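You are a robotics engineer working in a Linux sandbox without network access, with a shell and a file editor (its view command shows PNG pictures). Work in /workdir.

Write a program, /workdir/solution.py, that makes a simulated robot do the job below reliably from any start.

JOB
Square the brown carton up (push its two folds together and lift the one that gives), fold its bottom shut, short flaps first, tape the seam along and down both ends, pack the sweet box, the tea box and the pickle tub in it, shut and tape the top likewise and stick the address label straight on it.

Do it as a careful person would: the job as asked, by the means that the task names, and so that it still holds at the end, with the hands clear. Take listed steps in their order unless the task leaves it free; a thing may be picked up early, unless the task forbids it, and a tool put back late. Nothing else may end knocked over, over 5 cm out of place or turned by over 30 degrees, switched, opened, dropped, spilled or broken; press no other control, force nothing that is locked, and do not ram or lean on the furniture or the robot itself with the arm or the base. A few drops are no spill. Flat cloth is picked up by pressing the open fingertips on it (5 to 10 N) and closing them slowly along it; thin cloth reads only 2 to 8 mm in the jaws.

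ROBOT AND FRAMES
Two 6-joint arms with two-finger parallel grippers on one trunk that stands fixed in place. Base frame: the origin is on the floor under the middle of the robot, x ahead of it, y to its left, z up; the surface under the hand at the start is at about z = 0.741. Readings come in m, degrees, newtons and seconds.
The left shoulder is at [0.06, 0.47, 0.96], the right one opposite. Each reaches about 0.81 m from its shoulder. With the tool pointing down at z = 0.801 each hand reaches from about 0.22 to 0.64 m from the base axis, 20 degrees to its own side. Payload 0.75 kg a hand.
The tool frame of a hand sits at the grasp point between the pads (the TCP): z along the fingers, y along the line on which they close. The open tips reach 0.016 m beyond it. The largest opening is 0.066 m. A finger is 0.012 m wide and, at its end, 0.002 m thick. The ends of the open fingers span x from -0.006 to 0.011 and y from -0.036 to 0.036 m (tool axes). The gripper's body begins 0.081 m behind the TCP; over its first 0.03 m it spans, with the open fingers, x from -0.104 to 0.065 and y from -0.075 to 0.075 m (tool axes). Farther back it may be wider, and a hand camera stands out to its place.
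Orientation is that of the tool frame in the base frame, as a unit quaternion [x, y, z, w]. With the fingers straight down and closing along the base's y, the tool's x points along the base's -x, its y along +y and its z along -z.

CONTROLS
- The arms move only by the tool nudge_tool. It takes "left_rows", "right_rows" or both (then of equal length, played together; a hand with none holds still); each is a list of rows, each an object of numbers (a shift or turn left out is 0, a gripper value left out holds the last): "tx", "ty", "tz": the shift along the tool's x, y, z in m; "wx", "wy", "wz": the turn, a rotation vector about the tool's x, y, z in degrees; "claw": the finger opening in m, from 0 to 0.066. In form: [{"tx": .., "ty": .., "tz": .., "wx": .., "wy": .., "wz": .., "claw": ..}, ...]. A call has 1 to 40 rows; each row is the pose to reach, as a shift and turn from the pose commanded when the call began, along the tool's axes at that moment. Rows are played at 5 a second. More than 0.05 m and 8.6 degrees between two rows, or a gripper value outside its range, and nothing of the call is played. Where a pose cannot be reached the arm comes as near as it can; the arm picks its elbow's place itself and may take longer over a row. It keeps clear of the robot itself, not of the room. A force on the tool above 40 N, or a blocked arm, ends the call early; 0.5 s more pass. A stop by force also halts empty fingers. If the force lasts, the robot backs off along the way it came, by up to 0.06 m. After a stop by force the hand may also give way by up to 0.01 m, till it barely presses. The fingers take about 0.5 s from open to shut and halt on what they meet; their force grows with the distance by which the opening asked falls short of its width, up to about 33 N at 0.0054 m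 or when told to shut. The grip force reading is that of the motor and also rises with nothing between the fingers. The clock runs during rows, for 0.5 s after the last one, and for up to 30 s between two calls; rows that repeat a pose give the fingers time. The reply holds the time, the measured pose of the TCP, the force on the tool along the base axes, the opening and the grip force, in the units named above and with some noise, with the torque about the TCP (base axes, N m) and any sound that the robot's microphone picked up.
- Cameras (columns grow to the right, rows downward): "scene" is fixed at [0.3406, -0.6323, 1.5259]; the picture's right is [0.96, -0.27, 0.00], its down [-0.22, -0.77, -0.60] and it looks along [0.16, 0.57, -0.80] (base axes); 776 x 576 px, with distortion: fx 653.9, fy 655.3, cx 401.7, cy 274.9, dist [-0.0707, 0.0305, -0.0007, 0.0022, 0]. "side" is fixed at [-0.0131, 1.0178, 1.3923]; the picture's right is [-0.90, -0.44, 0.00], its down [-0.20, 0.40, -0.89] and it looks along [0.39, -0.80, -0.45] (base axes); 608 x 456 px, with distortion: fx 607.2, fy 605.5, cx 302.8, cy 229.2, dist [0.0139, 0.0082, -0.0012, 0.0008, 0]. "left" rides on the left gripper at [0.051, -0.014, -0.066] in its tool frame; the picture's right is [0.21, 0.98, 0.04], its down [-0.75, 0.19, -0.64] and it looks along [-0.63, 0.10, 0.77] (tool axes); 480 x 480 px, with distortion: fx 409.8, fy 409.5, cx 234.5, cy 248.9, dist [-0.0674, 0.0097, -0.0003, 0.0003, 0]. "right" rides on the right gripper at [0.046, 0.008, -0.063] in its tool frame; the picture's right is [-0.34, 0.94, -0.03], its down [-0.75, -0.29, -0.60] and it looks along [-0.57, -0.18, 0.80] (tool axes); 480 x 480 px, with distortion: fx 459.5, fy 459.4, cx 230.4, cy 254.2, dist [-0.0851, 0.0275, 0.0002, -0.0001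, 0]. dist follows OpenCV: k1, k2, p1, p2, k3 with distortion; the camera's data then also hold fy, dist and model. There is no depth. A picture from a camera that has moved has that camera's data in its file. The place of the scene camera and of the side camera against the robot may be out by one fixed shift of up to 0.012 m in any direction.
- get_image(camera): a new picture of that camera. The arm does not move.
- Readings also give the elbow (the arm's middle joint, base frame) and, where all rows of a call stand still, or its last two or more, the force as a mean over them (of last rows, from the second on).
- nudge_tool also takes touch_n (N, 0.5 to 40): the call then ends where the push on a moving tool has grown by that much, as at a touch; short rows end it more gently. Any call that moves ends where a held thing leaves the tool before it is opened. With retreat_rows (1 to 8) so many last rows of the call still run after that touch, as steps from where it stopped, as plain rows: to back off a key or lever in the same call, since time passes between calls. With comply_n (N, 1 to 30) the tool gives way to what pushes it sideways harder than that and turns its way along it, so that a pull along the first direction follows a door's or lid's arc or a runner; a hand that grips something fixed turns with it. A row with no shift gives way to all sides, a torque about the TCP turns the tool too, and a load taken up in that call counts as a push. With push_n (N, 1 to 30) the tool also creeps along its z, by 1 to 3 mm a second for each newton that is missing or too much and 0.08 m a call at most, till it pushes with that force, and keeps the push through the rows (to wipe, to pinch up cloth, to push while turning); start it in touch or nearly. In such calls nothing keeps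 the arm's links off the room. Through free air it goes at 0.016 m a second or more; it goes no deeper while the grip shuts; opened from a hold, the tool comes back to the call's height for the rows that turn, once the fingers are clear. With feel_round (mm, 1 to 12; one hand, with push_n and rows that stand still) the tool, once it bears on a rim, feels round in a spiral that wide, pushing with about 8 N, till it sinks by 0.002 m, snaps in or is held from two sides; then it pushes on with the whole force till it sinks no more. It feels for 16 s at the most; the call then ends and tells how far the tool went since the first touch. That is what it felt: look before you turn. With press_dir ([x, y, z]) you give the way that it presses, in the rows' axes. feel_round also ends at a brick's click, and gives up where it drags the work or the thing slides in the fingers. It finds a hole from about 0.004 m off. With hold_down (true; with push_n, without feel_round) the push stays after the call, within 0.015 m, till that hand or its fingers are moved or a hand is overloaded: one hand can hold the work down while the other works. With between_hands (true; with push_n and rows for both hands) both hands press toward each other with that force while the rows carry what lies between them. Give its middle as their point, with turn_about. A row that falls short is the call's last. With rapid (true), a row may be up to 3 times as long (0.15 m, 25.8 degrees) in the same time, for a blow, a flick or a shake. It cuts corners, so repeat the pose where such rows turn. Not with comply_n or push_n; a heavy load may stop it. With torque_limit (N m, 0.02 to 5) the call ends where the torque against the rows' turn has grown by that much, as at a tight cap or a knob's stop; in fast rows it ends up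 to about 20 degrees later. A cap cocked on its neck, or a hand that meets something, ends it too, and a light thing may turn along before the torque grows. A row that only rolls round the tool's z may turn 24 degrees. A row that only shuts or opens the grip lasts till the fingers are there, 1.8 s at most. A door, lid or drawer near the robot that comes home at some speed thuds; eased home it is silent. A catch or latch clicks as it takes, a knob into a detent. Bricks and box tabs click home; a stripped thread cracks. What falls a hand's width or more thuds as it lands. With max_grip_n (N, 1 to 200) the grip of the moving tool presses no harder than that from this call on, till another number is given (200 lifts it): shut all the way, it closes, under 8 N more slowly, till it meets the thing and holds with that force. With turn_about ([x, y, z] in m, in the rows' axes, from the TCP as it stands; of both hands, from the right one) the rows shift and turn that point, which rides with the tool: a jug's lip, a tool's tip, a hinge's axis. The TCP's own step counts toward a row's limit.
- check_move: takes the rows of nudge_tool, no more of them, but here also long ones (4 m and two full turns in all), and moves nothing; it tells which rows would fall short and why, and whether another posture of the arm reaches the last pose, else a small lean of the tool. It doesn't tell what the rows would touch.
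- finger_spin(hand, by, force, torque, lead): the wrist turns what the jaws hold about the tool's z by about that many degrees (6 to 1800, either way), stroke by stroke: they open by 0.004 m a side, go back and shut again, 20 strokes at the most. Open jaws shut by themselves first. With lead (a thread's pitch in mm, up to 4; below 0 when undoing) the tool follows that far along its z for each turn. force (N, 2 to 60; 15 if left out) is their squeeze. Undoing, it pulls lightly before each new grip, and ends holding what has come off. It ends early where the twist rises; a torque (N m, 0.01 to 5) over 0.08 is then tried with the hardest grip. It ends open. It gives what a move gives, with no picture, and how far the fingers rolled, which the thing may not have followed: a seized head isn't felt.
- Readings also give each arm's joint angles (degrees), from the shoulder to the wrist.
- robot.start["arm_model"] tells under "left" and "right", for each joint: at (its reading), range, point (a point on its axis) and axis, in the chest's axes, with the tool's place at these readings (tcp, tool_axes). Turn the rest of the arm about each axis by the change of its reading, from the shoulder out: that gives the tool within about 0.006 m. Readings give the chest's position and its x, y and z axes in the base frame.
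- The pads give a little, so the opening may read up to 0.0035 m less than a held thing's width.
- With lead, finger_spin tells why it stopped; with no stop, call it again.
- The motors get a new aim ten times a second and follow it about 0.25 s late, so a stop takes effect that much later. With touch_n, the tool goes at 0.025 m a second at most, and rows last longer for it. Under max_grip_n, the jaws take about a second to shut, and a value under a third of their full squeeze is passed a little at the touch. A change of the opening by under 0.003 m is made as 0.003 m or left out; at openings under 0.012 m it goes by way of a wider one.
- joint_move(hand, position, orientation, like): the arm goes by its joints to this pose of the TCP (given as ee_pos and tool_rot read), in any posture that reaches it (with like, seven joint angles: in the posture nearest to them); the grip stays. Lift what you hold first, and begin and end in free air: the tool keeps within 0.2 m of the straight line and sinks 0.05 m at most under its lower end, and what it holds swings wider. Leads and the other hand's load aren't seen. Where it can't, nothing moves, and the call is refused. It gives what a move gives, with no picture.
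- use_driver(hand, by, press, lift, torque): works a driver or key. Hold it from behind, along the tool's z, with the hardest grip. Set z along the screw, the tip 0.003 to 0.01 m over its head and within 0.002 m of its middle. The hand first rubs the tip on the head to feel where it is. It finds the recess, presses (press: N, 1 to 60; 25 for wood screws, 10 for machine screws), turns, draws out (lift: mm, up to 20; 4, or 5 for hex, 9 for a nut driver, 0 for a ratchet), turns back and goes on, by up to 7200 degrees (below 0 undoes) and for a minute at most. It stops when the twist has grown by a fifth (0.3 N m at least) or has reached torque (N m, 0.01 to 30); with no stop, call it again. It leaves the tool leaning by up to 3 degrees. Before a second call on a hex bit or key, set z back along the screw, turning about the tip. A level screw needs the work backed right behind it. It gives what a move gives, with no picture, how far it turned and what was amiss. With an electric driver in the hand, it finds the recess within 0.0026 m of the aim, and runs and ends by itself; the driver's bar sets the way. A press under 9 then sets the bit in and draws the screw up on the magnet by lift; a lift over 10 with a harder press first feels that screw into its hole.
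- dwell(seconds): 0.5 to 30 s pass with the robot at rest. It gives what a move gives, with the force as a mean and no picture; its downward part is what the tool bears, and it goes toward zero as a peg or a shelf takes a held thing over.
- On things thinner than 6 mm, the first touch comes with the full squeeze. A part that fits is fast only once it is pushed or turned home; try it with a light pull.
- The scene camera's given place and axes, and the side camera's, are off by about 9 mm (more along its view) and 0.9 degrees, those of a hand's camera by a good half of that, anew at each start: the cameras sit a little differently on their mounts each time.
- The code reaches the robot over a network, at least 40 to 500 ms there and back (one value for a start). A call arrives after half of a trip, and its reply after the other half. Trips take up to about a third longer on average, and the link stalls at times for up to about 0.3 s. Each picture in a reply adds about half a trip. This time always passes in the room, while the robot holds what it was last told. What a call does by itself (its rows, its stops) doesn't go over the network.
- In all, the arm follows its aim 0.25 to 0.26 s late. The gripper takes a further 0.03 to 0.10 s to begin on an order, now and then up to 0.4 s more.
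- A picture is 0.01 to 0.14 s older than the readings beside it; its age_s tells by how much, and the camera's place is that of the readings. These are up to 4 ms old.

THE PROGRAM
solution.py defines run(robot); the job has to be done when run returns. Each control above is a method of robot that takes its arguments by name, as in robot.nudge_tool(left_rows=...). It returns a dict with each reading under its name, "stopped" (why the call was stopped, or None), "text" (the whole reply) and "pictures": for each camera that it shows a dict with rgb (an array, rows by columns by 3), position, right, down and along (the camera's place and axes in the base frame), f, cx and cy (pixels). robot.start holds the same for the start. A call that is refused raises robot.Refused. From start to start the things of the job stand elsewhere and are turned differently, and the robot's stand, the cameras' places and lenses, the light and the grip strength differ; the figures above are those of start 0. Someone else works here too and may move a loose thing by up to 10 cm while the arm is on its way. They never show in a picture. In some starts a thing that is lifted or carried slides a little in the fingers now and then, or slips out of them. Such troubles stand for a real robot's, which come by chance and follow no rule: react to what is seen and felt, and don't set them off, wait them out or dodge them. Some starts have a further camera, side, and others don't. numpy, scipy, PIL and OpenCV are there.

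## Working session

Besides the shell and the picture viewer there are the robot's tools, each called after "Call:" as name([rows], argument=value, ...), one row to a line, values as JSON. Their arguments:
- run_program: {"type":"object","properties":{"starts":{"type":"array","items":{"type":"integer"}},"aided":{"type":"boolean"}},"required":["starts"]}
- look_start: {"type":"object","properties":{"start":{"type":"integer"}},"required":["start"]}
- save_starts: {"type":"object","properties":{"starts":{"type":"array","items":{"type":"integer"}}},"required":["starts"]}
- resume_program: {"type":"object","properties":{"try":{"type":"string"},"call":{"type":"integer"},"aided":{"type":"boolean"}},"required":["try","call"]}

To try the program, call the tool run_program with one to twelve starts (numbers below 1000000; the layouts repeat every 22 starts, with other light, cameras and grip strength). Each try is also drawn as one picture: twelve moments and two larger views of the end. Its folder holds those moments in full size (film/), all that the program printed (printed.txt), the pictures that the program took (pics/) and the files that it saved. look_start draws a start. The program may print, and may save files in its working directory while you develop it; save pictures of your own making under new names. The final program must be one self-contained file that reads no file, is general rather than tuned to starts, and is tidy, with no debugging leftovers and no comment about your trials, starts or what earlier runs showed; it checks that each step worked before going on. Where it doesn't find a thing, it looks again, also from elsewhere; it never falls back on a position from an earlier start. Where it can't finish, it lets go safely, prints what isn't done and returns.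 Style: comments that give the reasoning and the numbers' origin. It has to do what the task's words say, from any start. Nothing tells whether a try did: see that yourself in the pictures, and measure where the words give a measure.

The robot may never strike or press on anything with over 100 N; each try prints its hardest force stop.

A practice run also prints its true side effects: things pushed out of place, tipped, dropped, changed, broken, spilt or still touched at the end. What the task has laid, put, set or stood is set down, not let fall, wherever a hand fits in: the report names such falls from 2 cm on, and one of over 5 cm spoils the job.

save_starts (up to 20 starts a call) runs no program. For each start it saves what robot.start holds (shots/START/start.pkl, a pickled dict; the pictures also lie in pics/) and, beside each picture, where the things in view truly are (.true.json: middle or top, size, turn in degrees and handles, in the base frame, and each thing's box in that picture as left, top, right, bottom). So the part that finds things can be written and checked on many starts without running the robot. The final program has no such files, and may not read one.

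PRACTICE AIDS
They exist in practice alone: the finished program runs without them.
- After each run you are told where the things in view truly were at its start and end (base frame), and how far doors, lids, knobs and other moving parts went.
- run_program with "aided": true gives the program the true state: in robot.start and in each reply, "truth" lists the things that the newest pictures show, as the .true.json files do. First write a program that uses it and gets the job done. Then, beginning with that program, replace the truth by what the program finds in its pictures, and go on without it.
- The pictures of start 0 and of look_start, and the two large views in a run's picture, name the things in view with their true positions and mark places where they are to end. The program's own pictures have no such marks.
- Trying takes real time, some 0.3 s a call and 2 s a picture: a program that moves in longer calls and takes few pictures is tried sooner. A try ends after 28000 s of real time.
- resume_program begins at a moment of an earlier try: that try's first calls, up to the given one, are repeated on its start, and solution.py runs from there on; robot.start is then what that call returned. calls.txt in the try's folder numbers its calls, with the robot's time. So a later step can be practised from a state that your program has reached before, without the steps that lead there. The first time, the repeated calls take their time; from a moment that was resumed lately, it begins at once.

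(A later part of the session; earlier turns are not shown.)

View /workdir/v/a.png

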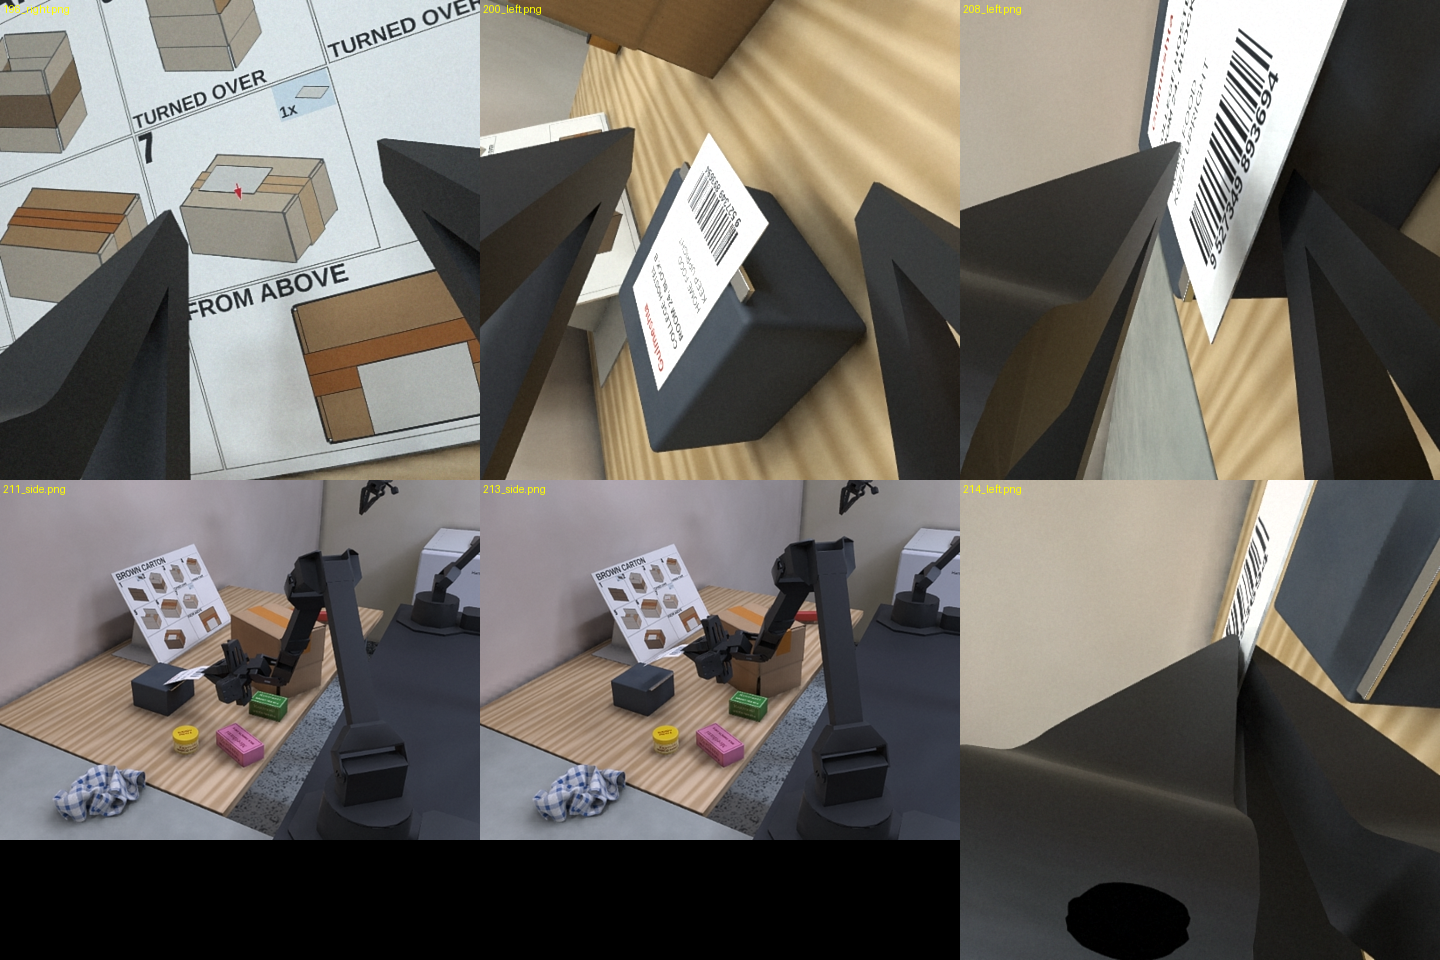

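```bash
cd /workdir && ls src exp an && wc -l src/* exp/base.py
```

```text
an:
003_start0_cams.pkl
003_start5_cams.pkl
errmodel.py
fing.py
flatfit.py
layouts.py
lib.py
scene_err.pkl
shotcam.py
stiff.py
t1.py
t2.py
t3.py
truecam.py

exp:
base.py
e1.py
e10.py
e11.py
e12.py
e13.py
e14.py
e15.py
e16.py
e17.py
e18.py
e19.py
e2.py
e20.py
e21.py
e22.py
e23.py
e24.py
e25.py
e26.py
e27.py
e28.py
e29.py
e3.py
e30.py
e31.py
e4.py
e5.py
e6.py
e7.py
e8.py
e9.py
t.py

src:
a_geom.py
b_arm.py
bot1.py
c_things.py
cal0.py
dbg.py
kin.py
  269 src/a_geom.py
  273 src/b_arm.py
  122 src/bot1.py
   51 src/c_things.py
   16 src/cal0.py
  124 src/dbg.py
   43 src/kin.py
   40 exp/base.py
  938 total
```

```bash
cd /workdir && cat src/a_geom.py
```

```text
import itertools
import re
from functools import lru_cache

import cv2
import numpy as np
from scipy.optimize import least_squares
from scipy.spatial.transform import Rotation

# ======================================================================== geometry

EX, EY, UP = np.eye(3)


class Failed(Exception):
    """A step cannot be done, or its check shows that it did not work."""


def unit(v):
    v = np.asarray(v, float)
    return v / np.linalg.norm(v)


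def norm(v):
    return float(np.linalg.norm(v))


def sind(deg):
    return np.sin(np.radians(deg))


def cosd(deg):
    return np.cos(np.radians(deg))


def wrap(deg, period=360.):
    return (deg + period / 2) % period - period / 2


def heading(deg):
    return np.array([cosd(deg), sind(deg), 0.])


def azimuth(v):
    return float(np.degrees(np.arctan2(v[1], v[0])))


def level(v):
    return np.array([v[0], v[1], 0.])


def from_vec(w):
    return cv2.Rodrigues(np.array(w, float))[0]


def to_vec(R):
    return Rotation.from_matrix(R).as_rotvec()


def rot(axis, deg):
    return from_vec(unit(axis) * np.radians(deg))


def axes_zx(z, x):
    """Axes with the given z, and x as near to the given one as it can be."""
    z = unit(z)
    x = unit(x - z * (z @ x))
    return np.column_stack([x, np.cross(z, x), z])


def pointing(toward, dip, roll=0.):
    """Tool axes: fingers along the level direction `toward`, `dip` degrees below level.

    At roll 0 the hand's camera is on top (or ahead, for a dip of 90); at 180 underneath.
    """
    d = unit(level(toward))
    return axes_zx(d * cosd(dip) - UP * sind(dip), d * sind(dip) + UP * cosd(dip)) @ rot(UP, roll)


class Pose:
    """A place and axes. `a @ b` chains poses, `a @ points` maps points."""

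    def __init__(self, p=(0., 0., 0.), R=np.eye(3)):
        self.p, self.R = np.array(p, float), np.array(R, float)

    def __matmul__(self, other):
        if isinstance(other, Pose):
            return Pose(self.p + self.R @ other.p, self.R @ other.R)
        return np.asarray(other, float) @ self.R.T + self.p

    def inv(self):
        return Pose(-self.p @ self.R, self.R.T)

    def shifted(self, v):
        return Pose(self.p + v, self.R)

    def back(self, distance):
        """Drawn back along its own z."""
        return self.shifted(-distance * self.R[:, 2])

    def turned(self, axis, deg, about):
        R = rot(axis, deg)
        return Pose(about + R @ (self.p - about), R @ self.R)

    def toward(self, other, share):
        return Pose(self.p + share * (other.p - self.p), self.R @ from_vec(share * to_vec(self.R.T @ other.R)))

    def angle_to(self, other):
        return float(np.degrees(np.arccos(np.clip((np.sum(self.R * other.R) - 1) / 2, -1, 1))))


def placed(p, yaw):
    return Pose(p, rot(UP, yaw))


def between(poses, step, turn):
    """The poses, filled in so that no two neighbours differ by more than step (m) and turn (degrees)."""
    out = [poses[0]]
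    for a, b in zip(poses, poses[1:]):
        n = int(np.ceil(max(norm(b.p - a.p) / step, a.angle_to(b) / turn, 1.) - 1e-6))
        out += [a.toward(b, k / n) for k in range(1, n)] + [b]
    return out


class Box:
    """A block, given by its extents along the axes of a pose."""

    def __init__(self, pose, x, y, z):
        low, high = np.sort([x, y, z], axis=1).T
        self.pose, self.half = Pose(pose @ ((low + high) / 2), pose.R), (high - low) / 2

    def moved(self, pose):
        return Box(pose @ self.pose, *zip(-self.half, self.half))

    def skin(self, step=.016):
        """Points that cover the faces."""
        ticks = [np.linspace(-h, h, int(np.ceil(2 * h / step)) + 1) for h in self.half]
        grid = np.stack(np.meshgrid(*ticks), -1).reshape(-1, 3)
        return self.pose @ grid[(np.abs(grid) > self.half - 1e-9).any(1)]


class Solids:
    """Several boxes, stacked for quick distances."""

    def __init__(self, boxes):
        self.R = np.concatenate([b.pose.R.T for b in boxes]).astype(np.float32)
        self.offset = np.concatenate([b.pose.p @ b.pose.R for b in boxes]).astype(np.float32)[:, None]
        self.half = np.concatenate([b.half for b in boxes]).astype(np.float32)[:, None]

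    def distance(self, points):
        """Signed distance of each point from the nearest box."""
        d = (np.abs(self.R @ points.T.astype(np.float32) - self.offset) - self.half).reshape(-1, 3, len(points))
        return (np.sqrt((np.maximum(d, 0) ** 2).sum(1)) + np.minimum(d.max(1), 0)).min(0)


# ======================================================================== the robot's build

# Link lengths and joint ranges are those of robot.start["arm_model"]. The three wrist axes meet in
# one point, so the joint angles for a pose follow in closed form.
SIDE = {'left': 1., 'right': -1.}
UPPER_ARM, FOREARM, HAND = np.hypot(.3, .06), .3, .2
CRANK = np.arctan2(.06, .3)
JOINT_LOW = np.radians([-175, -104, 2, -175, -105, -175])
JOINT_HIGH = np.radians([175, 70, 178, 175, 126, 175])
OPEN = .066
TIP = np.array([.0045, 0., .0155])          # middle of the fingers' ends, in tool axes

# The gripper's body in tool axes, measured in pictures: rail, camera, its bracket, the housing on
# the other side (two steps), its bracket, motor, wrist.
BODY = [Box(Pose(), *extents) for extents in (
    ((-.022, .017), (-.076, .076), (-.100, -.076)),
    ((.040, .066), (-.028, .028), (-.096, -.064)),
    ((.015, .050), (-.020, .020), (-.108, -.085)),
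    ((-.104, -.060), (-.024, .024), (-.111, -.092)),
    ((-.118, -.060), (-.024, .024), (-.138, -.111)),
    ((-.062, -.020), (-.015, .015), (-.138, -.110)),
    ((-.040, .020), (-.036, .036), (-.138, -.100)),
    ((-.030, .030), (-.040, .040), (-.225, -.138)))]
TRUNK = [Box(Pose(), (-.4, .18), (-.6, .6), (0., .835))] + [
    Box(Pose((.06, y, 0.)), (-.06, .06), (-.06, .06), (.83, .98)) for y in (-.47, .47)]


def shoulder(hand):
    return np.array([.06, .47 * SIDE[hand], .96])


def turn_y(a):
    c, s = np.cos(a), np.sin(a)
    return np.array([[c, 0, s], [0, 1, 0], [-s, 0, c]])


def turn_z(a):
    c, s = np.cos(a), np.sin(a)
    return np.array([[c, -s, 0], [s, c, 0], [0, 0, 1]])


def chain(hand, q):
    """The tool's pose, and a point on each joint's axis with that axis."""
    s, base = -SIDE[hand], shoulder(hand)
    waist = turn_z(s * q[0])
    elbow = base + waist @ turn_y(q[1]) @ [.06, 0, .3]
    fore = waist @ turn_y(q[1] + q[2])
    wrist = elbow + FOREARM * fore[:, 2]
    rolled = fore @ turn_z(s * q[3])
    R = rolled @ turn_y(q[4]) @ turn_z(s * q[5])
    return (Pose(wrist + HAND * R[:, 2], R), np.array([base, base, elbow, wrist, wrist, wrist]),
            np.array([s * UP, waist[:, 1], waist[:, 1], s * fore[:, 2], rolled[:, 1], s * R[:, 2]]))


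def inverse(hand, pose, flip):
    """Joint angles for a pose, elbow up, with the wrist bent one way or (flip) the other."""
    s, w = -SIDE[hand], pose.p - HAND * pose.R[:, 2] - shoulder(hand)
    d = norm(w)
    if not .1 < d < UPPER_ARM + FOREARM - 1e-3:
        return None
    waist, slant = np.arctan2(w[1], w[0]), np.arctan2(np.hypot(w[0], w[1]), w[2])
    q1 = slant - np.arccos((UPPER_ARM ** 2 + d * d - FOREARM ** 2) / (2 * UPPER_ARM * d)) - CRANK
    q2 = slant + np.arccos((FOREARM ** 2 + d * d - UPPER_ARM ** 2) / (2 * FOREARM * d)) - q1
    M = (turn_z(waist) @ turn_y(q1 + q2)).T @ pose.R
    k = -1. if flip else 1.
    return np.array([s * waist, q1, q2, s * np.arctan2(k * M[1, 2], k * M[0, 2]),
                     k * np.arccos(np.clip(M[2, 2], -1, 1)), s * np.arctan2(k * M[2, 1], -k * M[2, 0])])


def with_tip(point, R, tip=TIP):
    """The tool's pose that puts a point of the fingers at `point`."""
    return Pose(point - R @ tip, R)


@lru_cache(maxsize=None)
def finger_points(opening):
    """Points on both fingers, which widen from the tip; each row is z, x range, inner and outer face."""
    shape = np.array([[.0155, -.001, .010, 0, .002], [-.040, -.023, .021, .002, .026], [-.076, -.023, .021, .004, .026]])
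    points = []
    for z in (.0155, .008, 0, -.01, -.02, -.03, -.04, -.055, -.07):
        x0, x1, y0, y1 = (np.interp(-z, -shape[:, 0], shape[:, k]) for k in range(1, 5))
        points += [(x, s * (opening / 2 + y), z) for x in (x0, (x0 + x1) / 2, x1) for y in (y0, y1) for s in (-1, 1)]
    return np.array(points)


BODY_POINTS = np.concatenate([box.skin(.022) for box in BODY])
LINK_RADIUS = .036


def link_points(joints):
    """Points along the forearm and the outer half of the upper arm."""
    t = np.linspace(0, 1, 11)[:, None]
    return np.concatenate([joints[2] + t * (joints[3] - joints[2]), joints[2] + t[1:6] * (joints[1] - joints[2])])


def arm_boxes(hand, q, opening):
    tool, joints, axes = chain(hand, q)
    w = opening / 2
    boxes = [b.moved(tool) for b in BODY]
    boxes += [Box(tool, (-.012, .016), (-w - .013, w + .013), (-.012, .016)),
              Box(tool, (-.023, .021), (-w - .026, w + .026), (-.076, -.012))]
    for a, b in ((joints[1], joints[2]), (joints[2], joints[3])):
        boxes.append(Box(Pose(a, axes_zx(b - a, axes[1])), (-.04, .04), (-.035, .035), (0, norm(b - a) + .02)))
    return boxes


def gravity_torques(hand, q):
    """What the joints bear (N m), with the links as three point masses."""
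    tool, joints, axes = chain(hand, q)
    torques = np.zeros(6)
    for mass, centre, n in ((.8, joints[1] + .7 * (joints[2] - joints[1]), 2),
                            (.7, joints[2] + .6 * (joints[3] - joints[2]), 3), (.8, tool @ [-.012, 0, -.115], 6)):
        torques[:n] += (np.cross(centre - joints[:n], -9.81 * mass * UP) * axes[:n]).sum(1)
    return torques
```

```bash
cd /workdir && cat src/b_arm.py src/c_things.py
```

```text
# ======================================================================== moving

SAG = np.radians([0, .16, .13, 1., .15, 0])       # how far the soft joints yield, per N m
GIVE = np.radians([.67, .3, .23, .8, .26, 1.])    # the same under a push, which the motors do not offset
ROW_KEYS = ('tx', 'ty', 'tz', 'wx', 'wy', 'wz')


class Arm:
    """One arm's state. Poses are true ones: the readings, corrected by `errors`."""

    def __init__(self, hand):
        self.hand = hand
        # Joint offsets (6, rad), shift and tilt of the arm's foot (3 + 3), and of its camera (3 + 3).
        self.errors = np.zeros(18)
        self.drag = np.zeros(6)         # -1..1: which way each joint's friction last held it back
        self.trim = np.zeros(3)         # added to the aim where the hand came to rest beside it
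        self.holding = False
        self.load = []                  # boxes of what it carries, in tool axes

    def foot(self):
        base = shoulder(self.hand)
        return Pose(base + self.errors[6:9], from_vec(self.errors[9:12])) @ Pose(-base)

    def pose_at(self, q):
        return self.foot() @ chain(self.hand, q + self.errors[:6])[0]

    def solve(self, pose, flip):
        q = inverse(self.hand, self.foot().inv() @ pose, flip)
        return None if q is None else q - self.errors[:6]

    def read(self, reply):
        self.q = np.radians(np.delete(reply[self.hand + '_joint angles'], 2))
        self.reading = Pose(reply[self.hand + '_ee_pos'], chain(self.hand, self.q)[0].R)
        self.force = np.array(reply.get(self.hand + '_mean force', reply[self.hand + '_ft_force']))
        self.width = reply[self.hand + '_width']

    @property
    def pose(self):
        # The position is read more finely than the joint angles are.
        return self.pose_at(self.q).shifted(self.reading.p - chain(self.hand, self.q)[0].p)

    def order_for(self, q, ease=1.):
        """The pose to order so that the joints, which sag and stick, come to rest at q."""
        self.drag = ease * np.clip(self.drag + np.degrees(q - self.aim_q) / .4, -1, 1)
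        self.aim_q = q
        torque = gravity_torques(self.hand, q)
        friction = np.radians([.2, .12 + .064 * abs(torque[1]), .36, .16, .14, .24])
        return chain(self.hand, q - SAG * torque + self.drag * friction)[0]

    @property
    def flipped(self):
        return self.aim_q[4] + self.errors[4] < 0

    def pressing(self, pose, force, at=TIP):
        """The aim under which the soft arm stays at `pose` while its point `at` exerts `force`."""
        q = self.solve(pose, self.flipped)
        if q is None:
            raise Failed(f'the {self.hand} arm does not reach')
        tool, joints, axes = chain(self.hand, q)
        return self.pose_at(q + GIVE * (np.cross(tool @ at - joints, force) * axes).sum(1))

    def take_stock(self):
        """After a stop the robot orders the pose that it measures, and sags from there."""
        self.aim, self.aim_q, self.drag, self.trim = self.pose, self.q, np.zeros(6), np.zeros(3)
        self.order = self.order_for(self.q)

    def follow(self, poses, flip):
        """Joint angles along the poses in one posture, or None where it does not reach them smoothly."""
        path = []
        for pose in poses:
            q = self.solve(pose, flip)
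            # A straight wrist or elbow is avoided: there a small step needs a large turn of the joints.
            if q is None or (q < JOINT_LOW + .05).any() or (q > JOINT_HIGH - .05).any() or abs(q[4]) < .12 or q[2] < .5:
                return None
            if path and np.abs(q - path[-1]).max() > .9:
                return None
            path.append(q)

    def clearance(self, q, opening, solids, finger_solids=None, load=None):
        """The least gap between the arm and the solids. The fingers may be given solids of their own."""
        tool, joints, _ = chain(self.hand, q + self.errors[:6])
        tool = self.foot() @ tool
        links = link_points(joints)
        gaps = solids.distance(np.concatenate([links, tool @ BODY_POINTS]))
        gaps[:len(links)] -= LINK_RADIUS
        near = finger_points(round(opening, 3))
        if load is not None:
            near = np.concatenate([near, load])
        return float(min(gaps.min(), (finger_solids or solids).distance(tool @ near).min()))

    def load_points(self):
        return np.concatenate([b.skin(.025) for b in self.load]) if self.load else None

    def boxes(self, q=None, opening=None):
        q = self.q if q is None else q
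        own = arm_boxes(self.hand, q + self.errors[:6], self.width if opening is None else opening)
        return [b.moved(self.foot()) for b in own] + [b.moved(self.pose_at(q)) for b in self.load]


class Body:
    """Both arms: straight moves by rows, and moves by the joints round what is in the way."""

    def __init__(self, robot):
        self.robot = robot
        self.left, self.right = self.arms = Arm('left'), Arm('right')
        self.things = {}                # name: boxes of all that the arms have to keep clear of
        self.chance = np.random.default_rng(0)
        self.note(robot.start)
        for arm in self.arms:
            arm.take_stock()

    def note(self, reply):
        self.reply = reply
        for arm in self.arms:
            arm.read(reply)
            if reply.get('stopped'):
                arm.take_stock()
        return not reply.get('stopped')

    def other(self, arm):
        return self.right if arm is self.left else self.left

    def solids(self, arm=None, without=(), extra=()):
        """What stands in the room; for an arm, the other arm as well."""
        boxes = TRUNK + [b for name, bs in self.things.items() if name not in without for b in bs] + list(extra)
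        return Solids(boxes + (self.other(arm).boxes() if arm else []))

    def play(self, rows, claws, ease=1., **options):
        """Play one pose a row for each arm in `rows`. False if the robot stopped early."""
        first, count = 0, len(next(iter(rows.values())))
        while first < count:
            angles = {arm: [arm.solve(pose.shifted(arm.trim), arm.flipped)
                            for pose in poses[first:first + 40]] for arm, poses in rows.items()}
            if any(q is None or (q < JOINT_LOW).any() or (q > JOINT_HIGH).any() for path in angles.values() for q in path):
                raise Failed('an arm does not reach')
            call = {}
            for arm, path in angles.items():
                start = arm.order.inv()
                steps = [start @ arm.order_for(q, ease) for q in path]
                arm.order, arm.aim = arm.order @ steps[-1], rows[arm][first + len(path) - 1]
                call[arm.hand + '_rows'] = [
                    dict(zip(ROW_KEYS, [*s.p.tolist(), *np.degrees(to_vec(s.R)).tolist()])) for s in steps]
                if claws.get(arm) is not None:
                    for row, claw in zip(call[arm.hand + '_rows'], np.broadcast_to(claws[arm], count)[first:]):
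                        row['claw'] = float(claw)
            if self.note(self.robot.nudge_tool(**call, **options)):
                first += 40
                continue
            # Card that slides off both fingers is reported as lost even if the hand only pushed it.
            stop = re.search(r'in row (\d+) \((\w+) hand\): the held thing left', self.reply['stopped'])
            if not stop or getattr(self, stop[2]).holding:
                return False
            first += int(stop[1])
            self.move_both({arm: [poses[first - 1]] for arm, poses in rows.items()}, rest=0)
        return True

    def move(self, arm, poses, step=.025, turn=7., rest=1, claw=None, **options):
        """Go straight through the poses. `rest` rows at the end let the lagging arm arrive."""
        poses = between([arm.aim] + (poses if isinstance(poses, list) else [poses]), step, turn)[1:]
        return self.play({arm: poses + poses[-1:] * rest}, {arm: claw}, **options)

    def move_both(self, ways, step=.025, turn=7., rest=1, **options):
        """As move, for both arms in step; `ways` gives each as many poses."""
        rows = {arm: [arm.aim] for arm in ways}
        for goals in zip(*ways.values()):
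            pairs = [(rows[arm][-1], goal) for arm, goal in zip(ways, goals)]
            n = max(len(between(pair, step, turn)) - 1 for pair in pairs)
            for arm, (a, b) in zip(ways, pairs):
                rows[arm] += [a.toward(b, k / n) for k in range(1, n + 1)]
        return self.play({arm: r[1:] + r[-1:] * rest for arm, r in rows.items()}, {}, **options)

    def grip(self, arm, opening, **options):
        self.move(arm, arm.aim, rest=3, claw=opening, **options)
        return arm.width

    def settle(self, *arms):
        """Take out most of what the hands, in free air, still lie off their aims."""
        for arm in arms:
            arm.trim = np.clip(arm.trim + .75 * (arm.aim.p - arm.pose.p), -.012, .012)
        self.move_both({arm: [arm.aim] for arm in arms})

    def wait(self, seconds):
        self.note(self.robot.dwell(seconds=seconds))

    def route(self, arm, goal, margin):
        """Joint angles to pass on the way to `goal`: none, or the shortest free one of many random detours."""
        solids, load, start = self.solids(arm), arm.load_points(), arm.q
        lever = np.array([.6, .6, .45, .2, .25, .14]) + (.1 if arm.load else 0)    # metres swept per radian

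        def gap(q):
            return arm.clearance(q, arm.width, solids, load=load)

        ends = [(q, gap(q) - .002) for q in (start, goal)]

        def free(a, b):
            n = int(norm((b - a) * lever) / .02) + 2
            for k in sorted(range(1, n + 1), key=lambda k: -(k & -k)):      # coarse steps first
                q = a + (b - a) * k / n
                # The ends may lie nearer to things than the margin; it grows with the way from them.
                if gap(q) < min(margin, *(g + .12 * norm((q - end) * lever) for end, g in ends)):
                    return False
            return True

        def detour(q):
            return np.clip(q + self.chance.normal([0, -.3, -.1, 0, 0, 0], [.3, .25, .3, .4, .4, .4]) * self.chance.uniform(.2, 1.5),
                           JOINT_LOW + .1, JOINT_HIGH - .1)

        if free(start, goal):
            return []
        for count in (40, 200, 600):
            ways = [[detour(start + (goal - start) * self.chance.random())] for _ in range(count)]
            ways += [[detour(start), detour(goal)] for _ in range(count)]
            ways = [w for w in ways if all(q[2] > .5 and abs(q[4]) > .1 and chain(arm.hand, q)[1][3, 0] > .1 for q in w)]
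            for way in sorted(ways, key=lambda w: np.linalg.norm(np.diff([start, *w, goal], axis=0) * lever, axis=1).sum()):
                if all(free(a, b) for a, b in zip([start, *way], [*way, goal])):
                    return way
        raise Failed(f'no free way for the {arm.hand} arm')

    def go(self, arm, goal, margin=.03):
        """Move by the joints, through free air, to the joint angles `goal`."""
        arm.trim = np.zeros(3)
        for q in self.route(arm, goal, margin) + [goal]:
            self.swing(arm, q)

    def swing(self, arm, q, depth=0):
        start = arm.aim_q = arm.q
        order = arm.order_for(q)
        try:
            reply = self.robot.joint_move(hand=arm.hand, position=order.p.tolist(), like=np.insert(np.degrees(q), 2, 0).tolist(),
                                          orientation=Rotation.from_matrix(order.R).as_quat().tolist())
        except self.robot.Refused as refusal:
            # joint_move refuses ways that bulge or sink much; their halves do so less.
            if depth == 3:
                raise Failed(f'the {arm.hand} arm cannot go on: {refusal}')
            self.swing(arm, (start + q) / 2, depth + 1)
            self.swing(arm, q, depth + 1)
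            return
        arm.aim, arm.order = arm.pose_at(q), order
        if not self.note(reply):
            raise Failed(f'the {arm.hand} arm was stopped on its way')

    def park(self, arm):
        """Fold the arm up over its own side of the trunk, out of the other's way."""
        self.go(arm, np.radians([5, -35, 105, 0, 85, 0]))

    def choose(self, arm, options, opening, solids, finger_solids=None, load=None, enough=.02, least=.003):
        """The best of several (cost, poses, ...) that the arm can follow; it is given back with its joint angles.

        Costs count in metres of clearance, and more clearance than `enough` earns nothing.
        """
        best, best_score = None, -np.inf
        for option in sorted(options, key=lambda o: o[0]):
            if enough - option[0] <= best_score:
                break
            poses = between(option[1], .04, 12.)
            for flip in (False, True):
                path = arm.follow(poses, flip)
                if path is None:
                    continue
                cost = option[0] + .0005 * np.abs(path[0] - arm.q).max() + .02 * max(0., .45 - np.abs(path[:, 4]).min())
                gap = enough
                for q in path[::-1]:
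                    gap = min(gap, arm.clearance(q, opening, solids, finger_solids, load))
                    if gap < least or gap - cost <= best_score:
                        break
                else:
                    best, best_score = (path, *option[1:]), gap - cost
        if best is None:
            raise Failed(f'the {arm.hand} arm finds no room for its move')
        return best


# ======================================================================== the things

# The carton is a stock size: inside length and width, board, flap length, gap beside a flap.
LENGTH, WIDTH, BOARD, FLAP, SLOT = .21, .15, .004, .075, .0035
FRONT, RIGHT, BACK, LEFT = range(4)
BOTTOM, TOP = -1, 1
SPAN = (LENGTH, WIDTH, LENGTH, WIDTH)
CREASE = (.0505, .0465, .0505, .0465)       # from mid-height; the short flaps fold under the long ones
LID = CREASE[FRONT] + BOARD / 2             # outside of the shut top or bottom


class Carton:
    """The carton's shape. Its pose is in the middle of the front wall's inside, the wall that
    lies on the table at first: x to the right, y to the carton's top, z into the carton."""

    def __init__(self, pose, corner=2.):
        self.pose, self.corner = pose, corner           # corner: 2 degrees when flat, 90 when square
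        self.flaps = {(k, end): 0. for k in range(4) for end in (BOTTOM, TOP)}

    def edge(self, k):
        """The middle of the crease at which wall k begins."""
        side = WIDTH * np.array([cosd(self.corner), 0, sind(self.corner)])
        return self.pose @ (EX * LENGTH * (.5 if k % 4 in (1, 2) else -.5) + side * (k % 4 > 1))

    @property
    def middle(self):
        return (self.edge(0) + self.edge(2)) / 2

    def wall(self, k):
        """x along the wall, y to the top, z inward."""
        a, b, y = self.edge(k), self.edge(k + 1), self.pose.R[:, 1]
        x = unit(b - a)
        z = np.cross(x, y)
        return Pose((a + b) / 2 - z * BOARD / 2, np.column_stack([x, y, z]))

    def flap(self, k, end, angle=None):
        """x along the crease, y from there along the flap, z to its inner side."""
        angle = self.flaps[k, end] if angle is None else angle
        return self.wall(k) @ Pose((0, end * CREASE[k], 0), np.diag([end, end, 1.]) @ rot(EX, angle))

    def wall_box(self, k):
        return Box(self.wall(k), (-SPAN[k] / 2, SPAN[k] / 2), (-CREASE[k], CREASE[k]), (-BOARD / 2, BOARD / 2))

    def flap_box(self, k, end, angle=None):
        return Box(self.flap(k, end, angle), (SLOT - SPAN[k] / 2, SPAN[k] / 2 - SLOT), (0, FLAP), (-BOARD / 2, BOARD / 2))

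    def boxes(self, without=()):
        return ([self.wall_box(k) for k in range(4) if k not in without]
                + [self.flap_box(*key) for key in self.flaps if key not in without])
```

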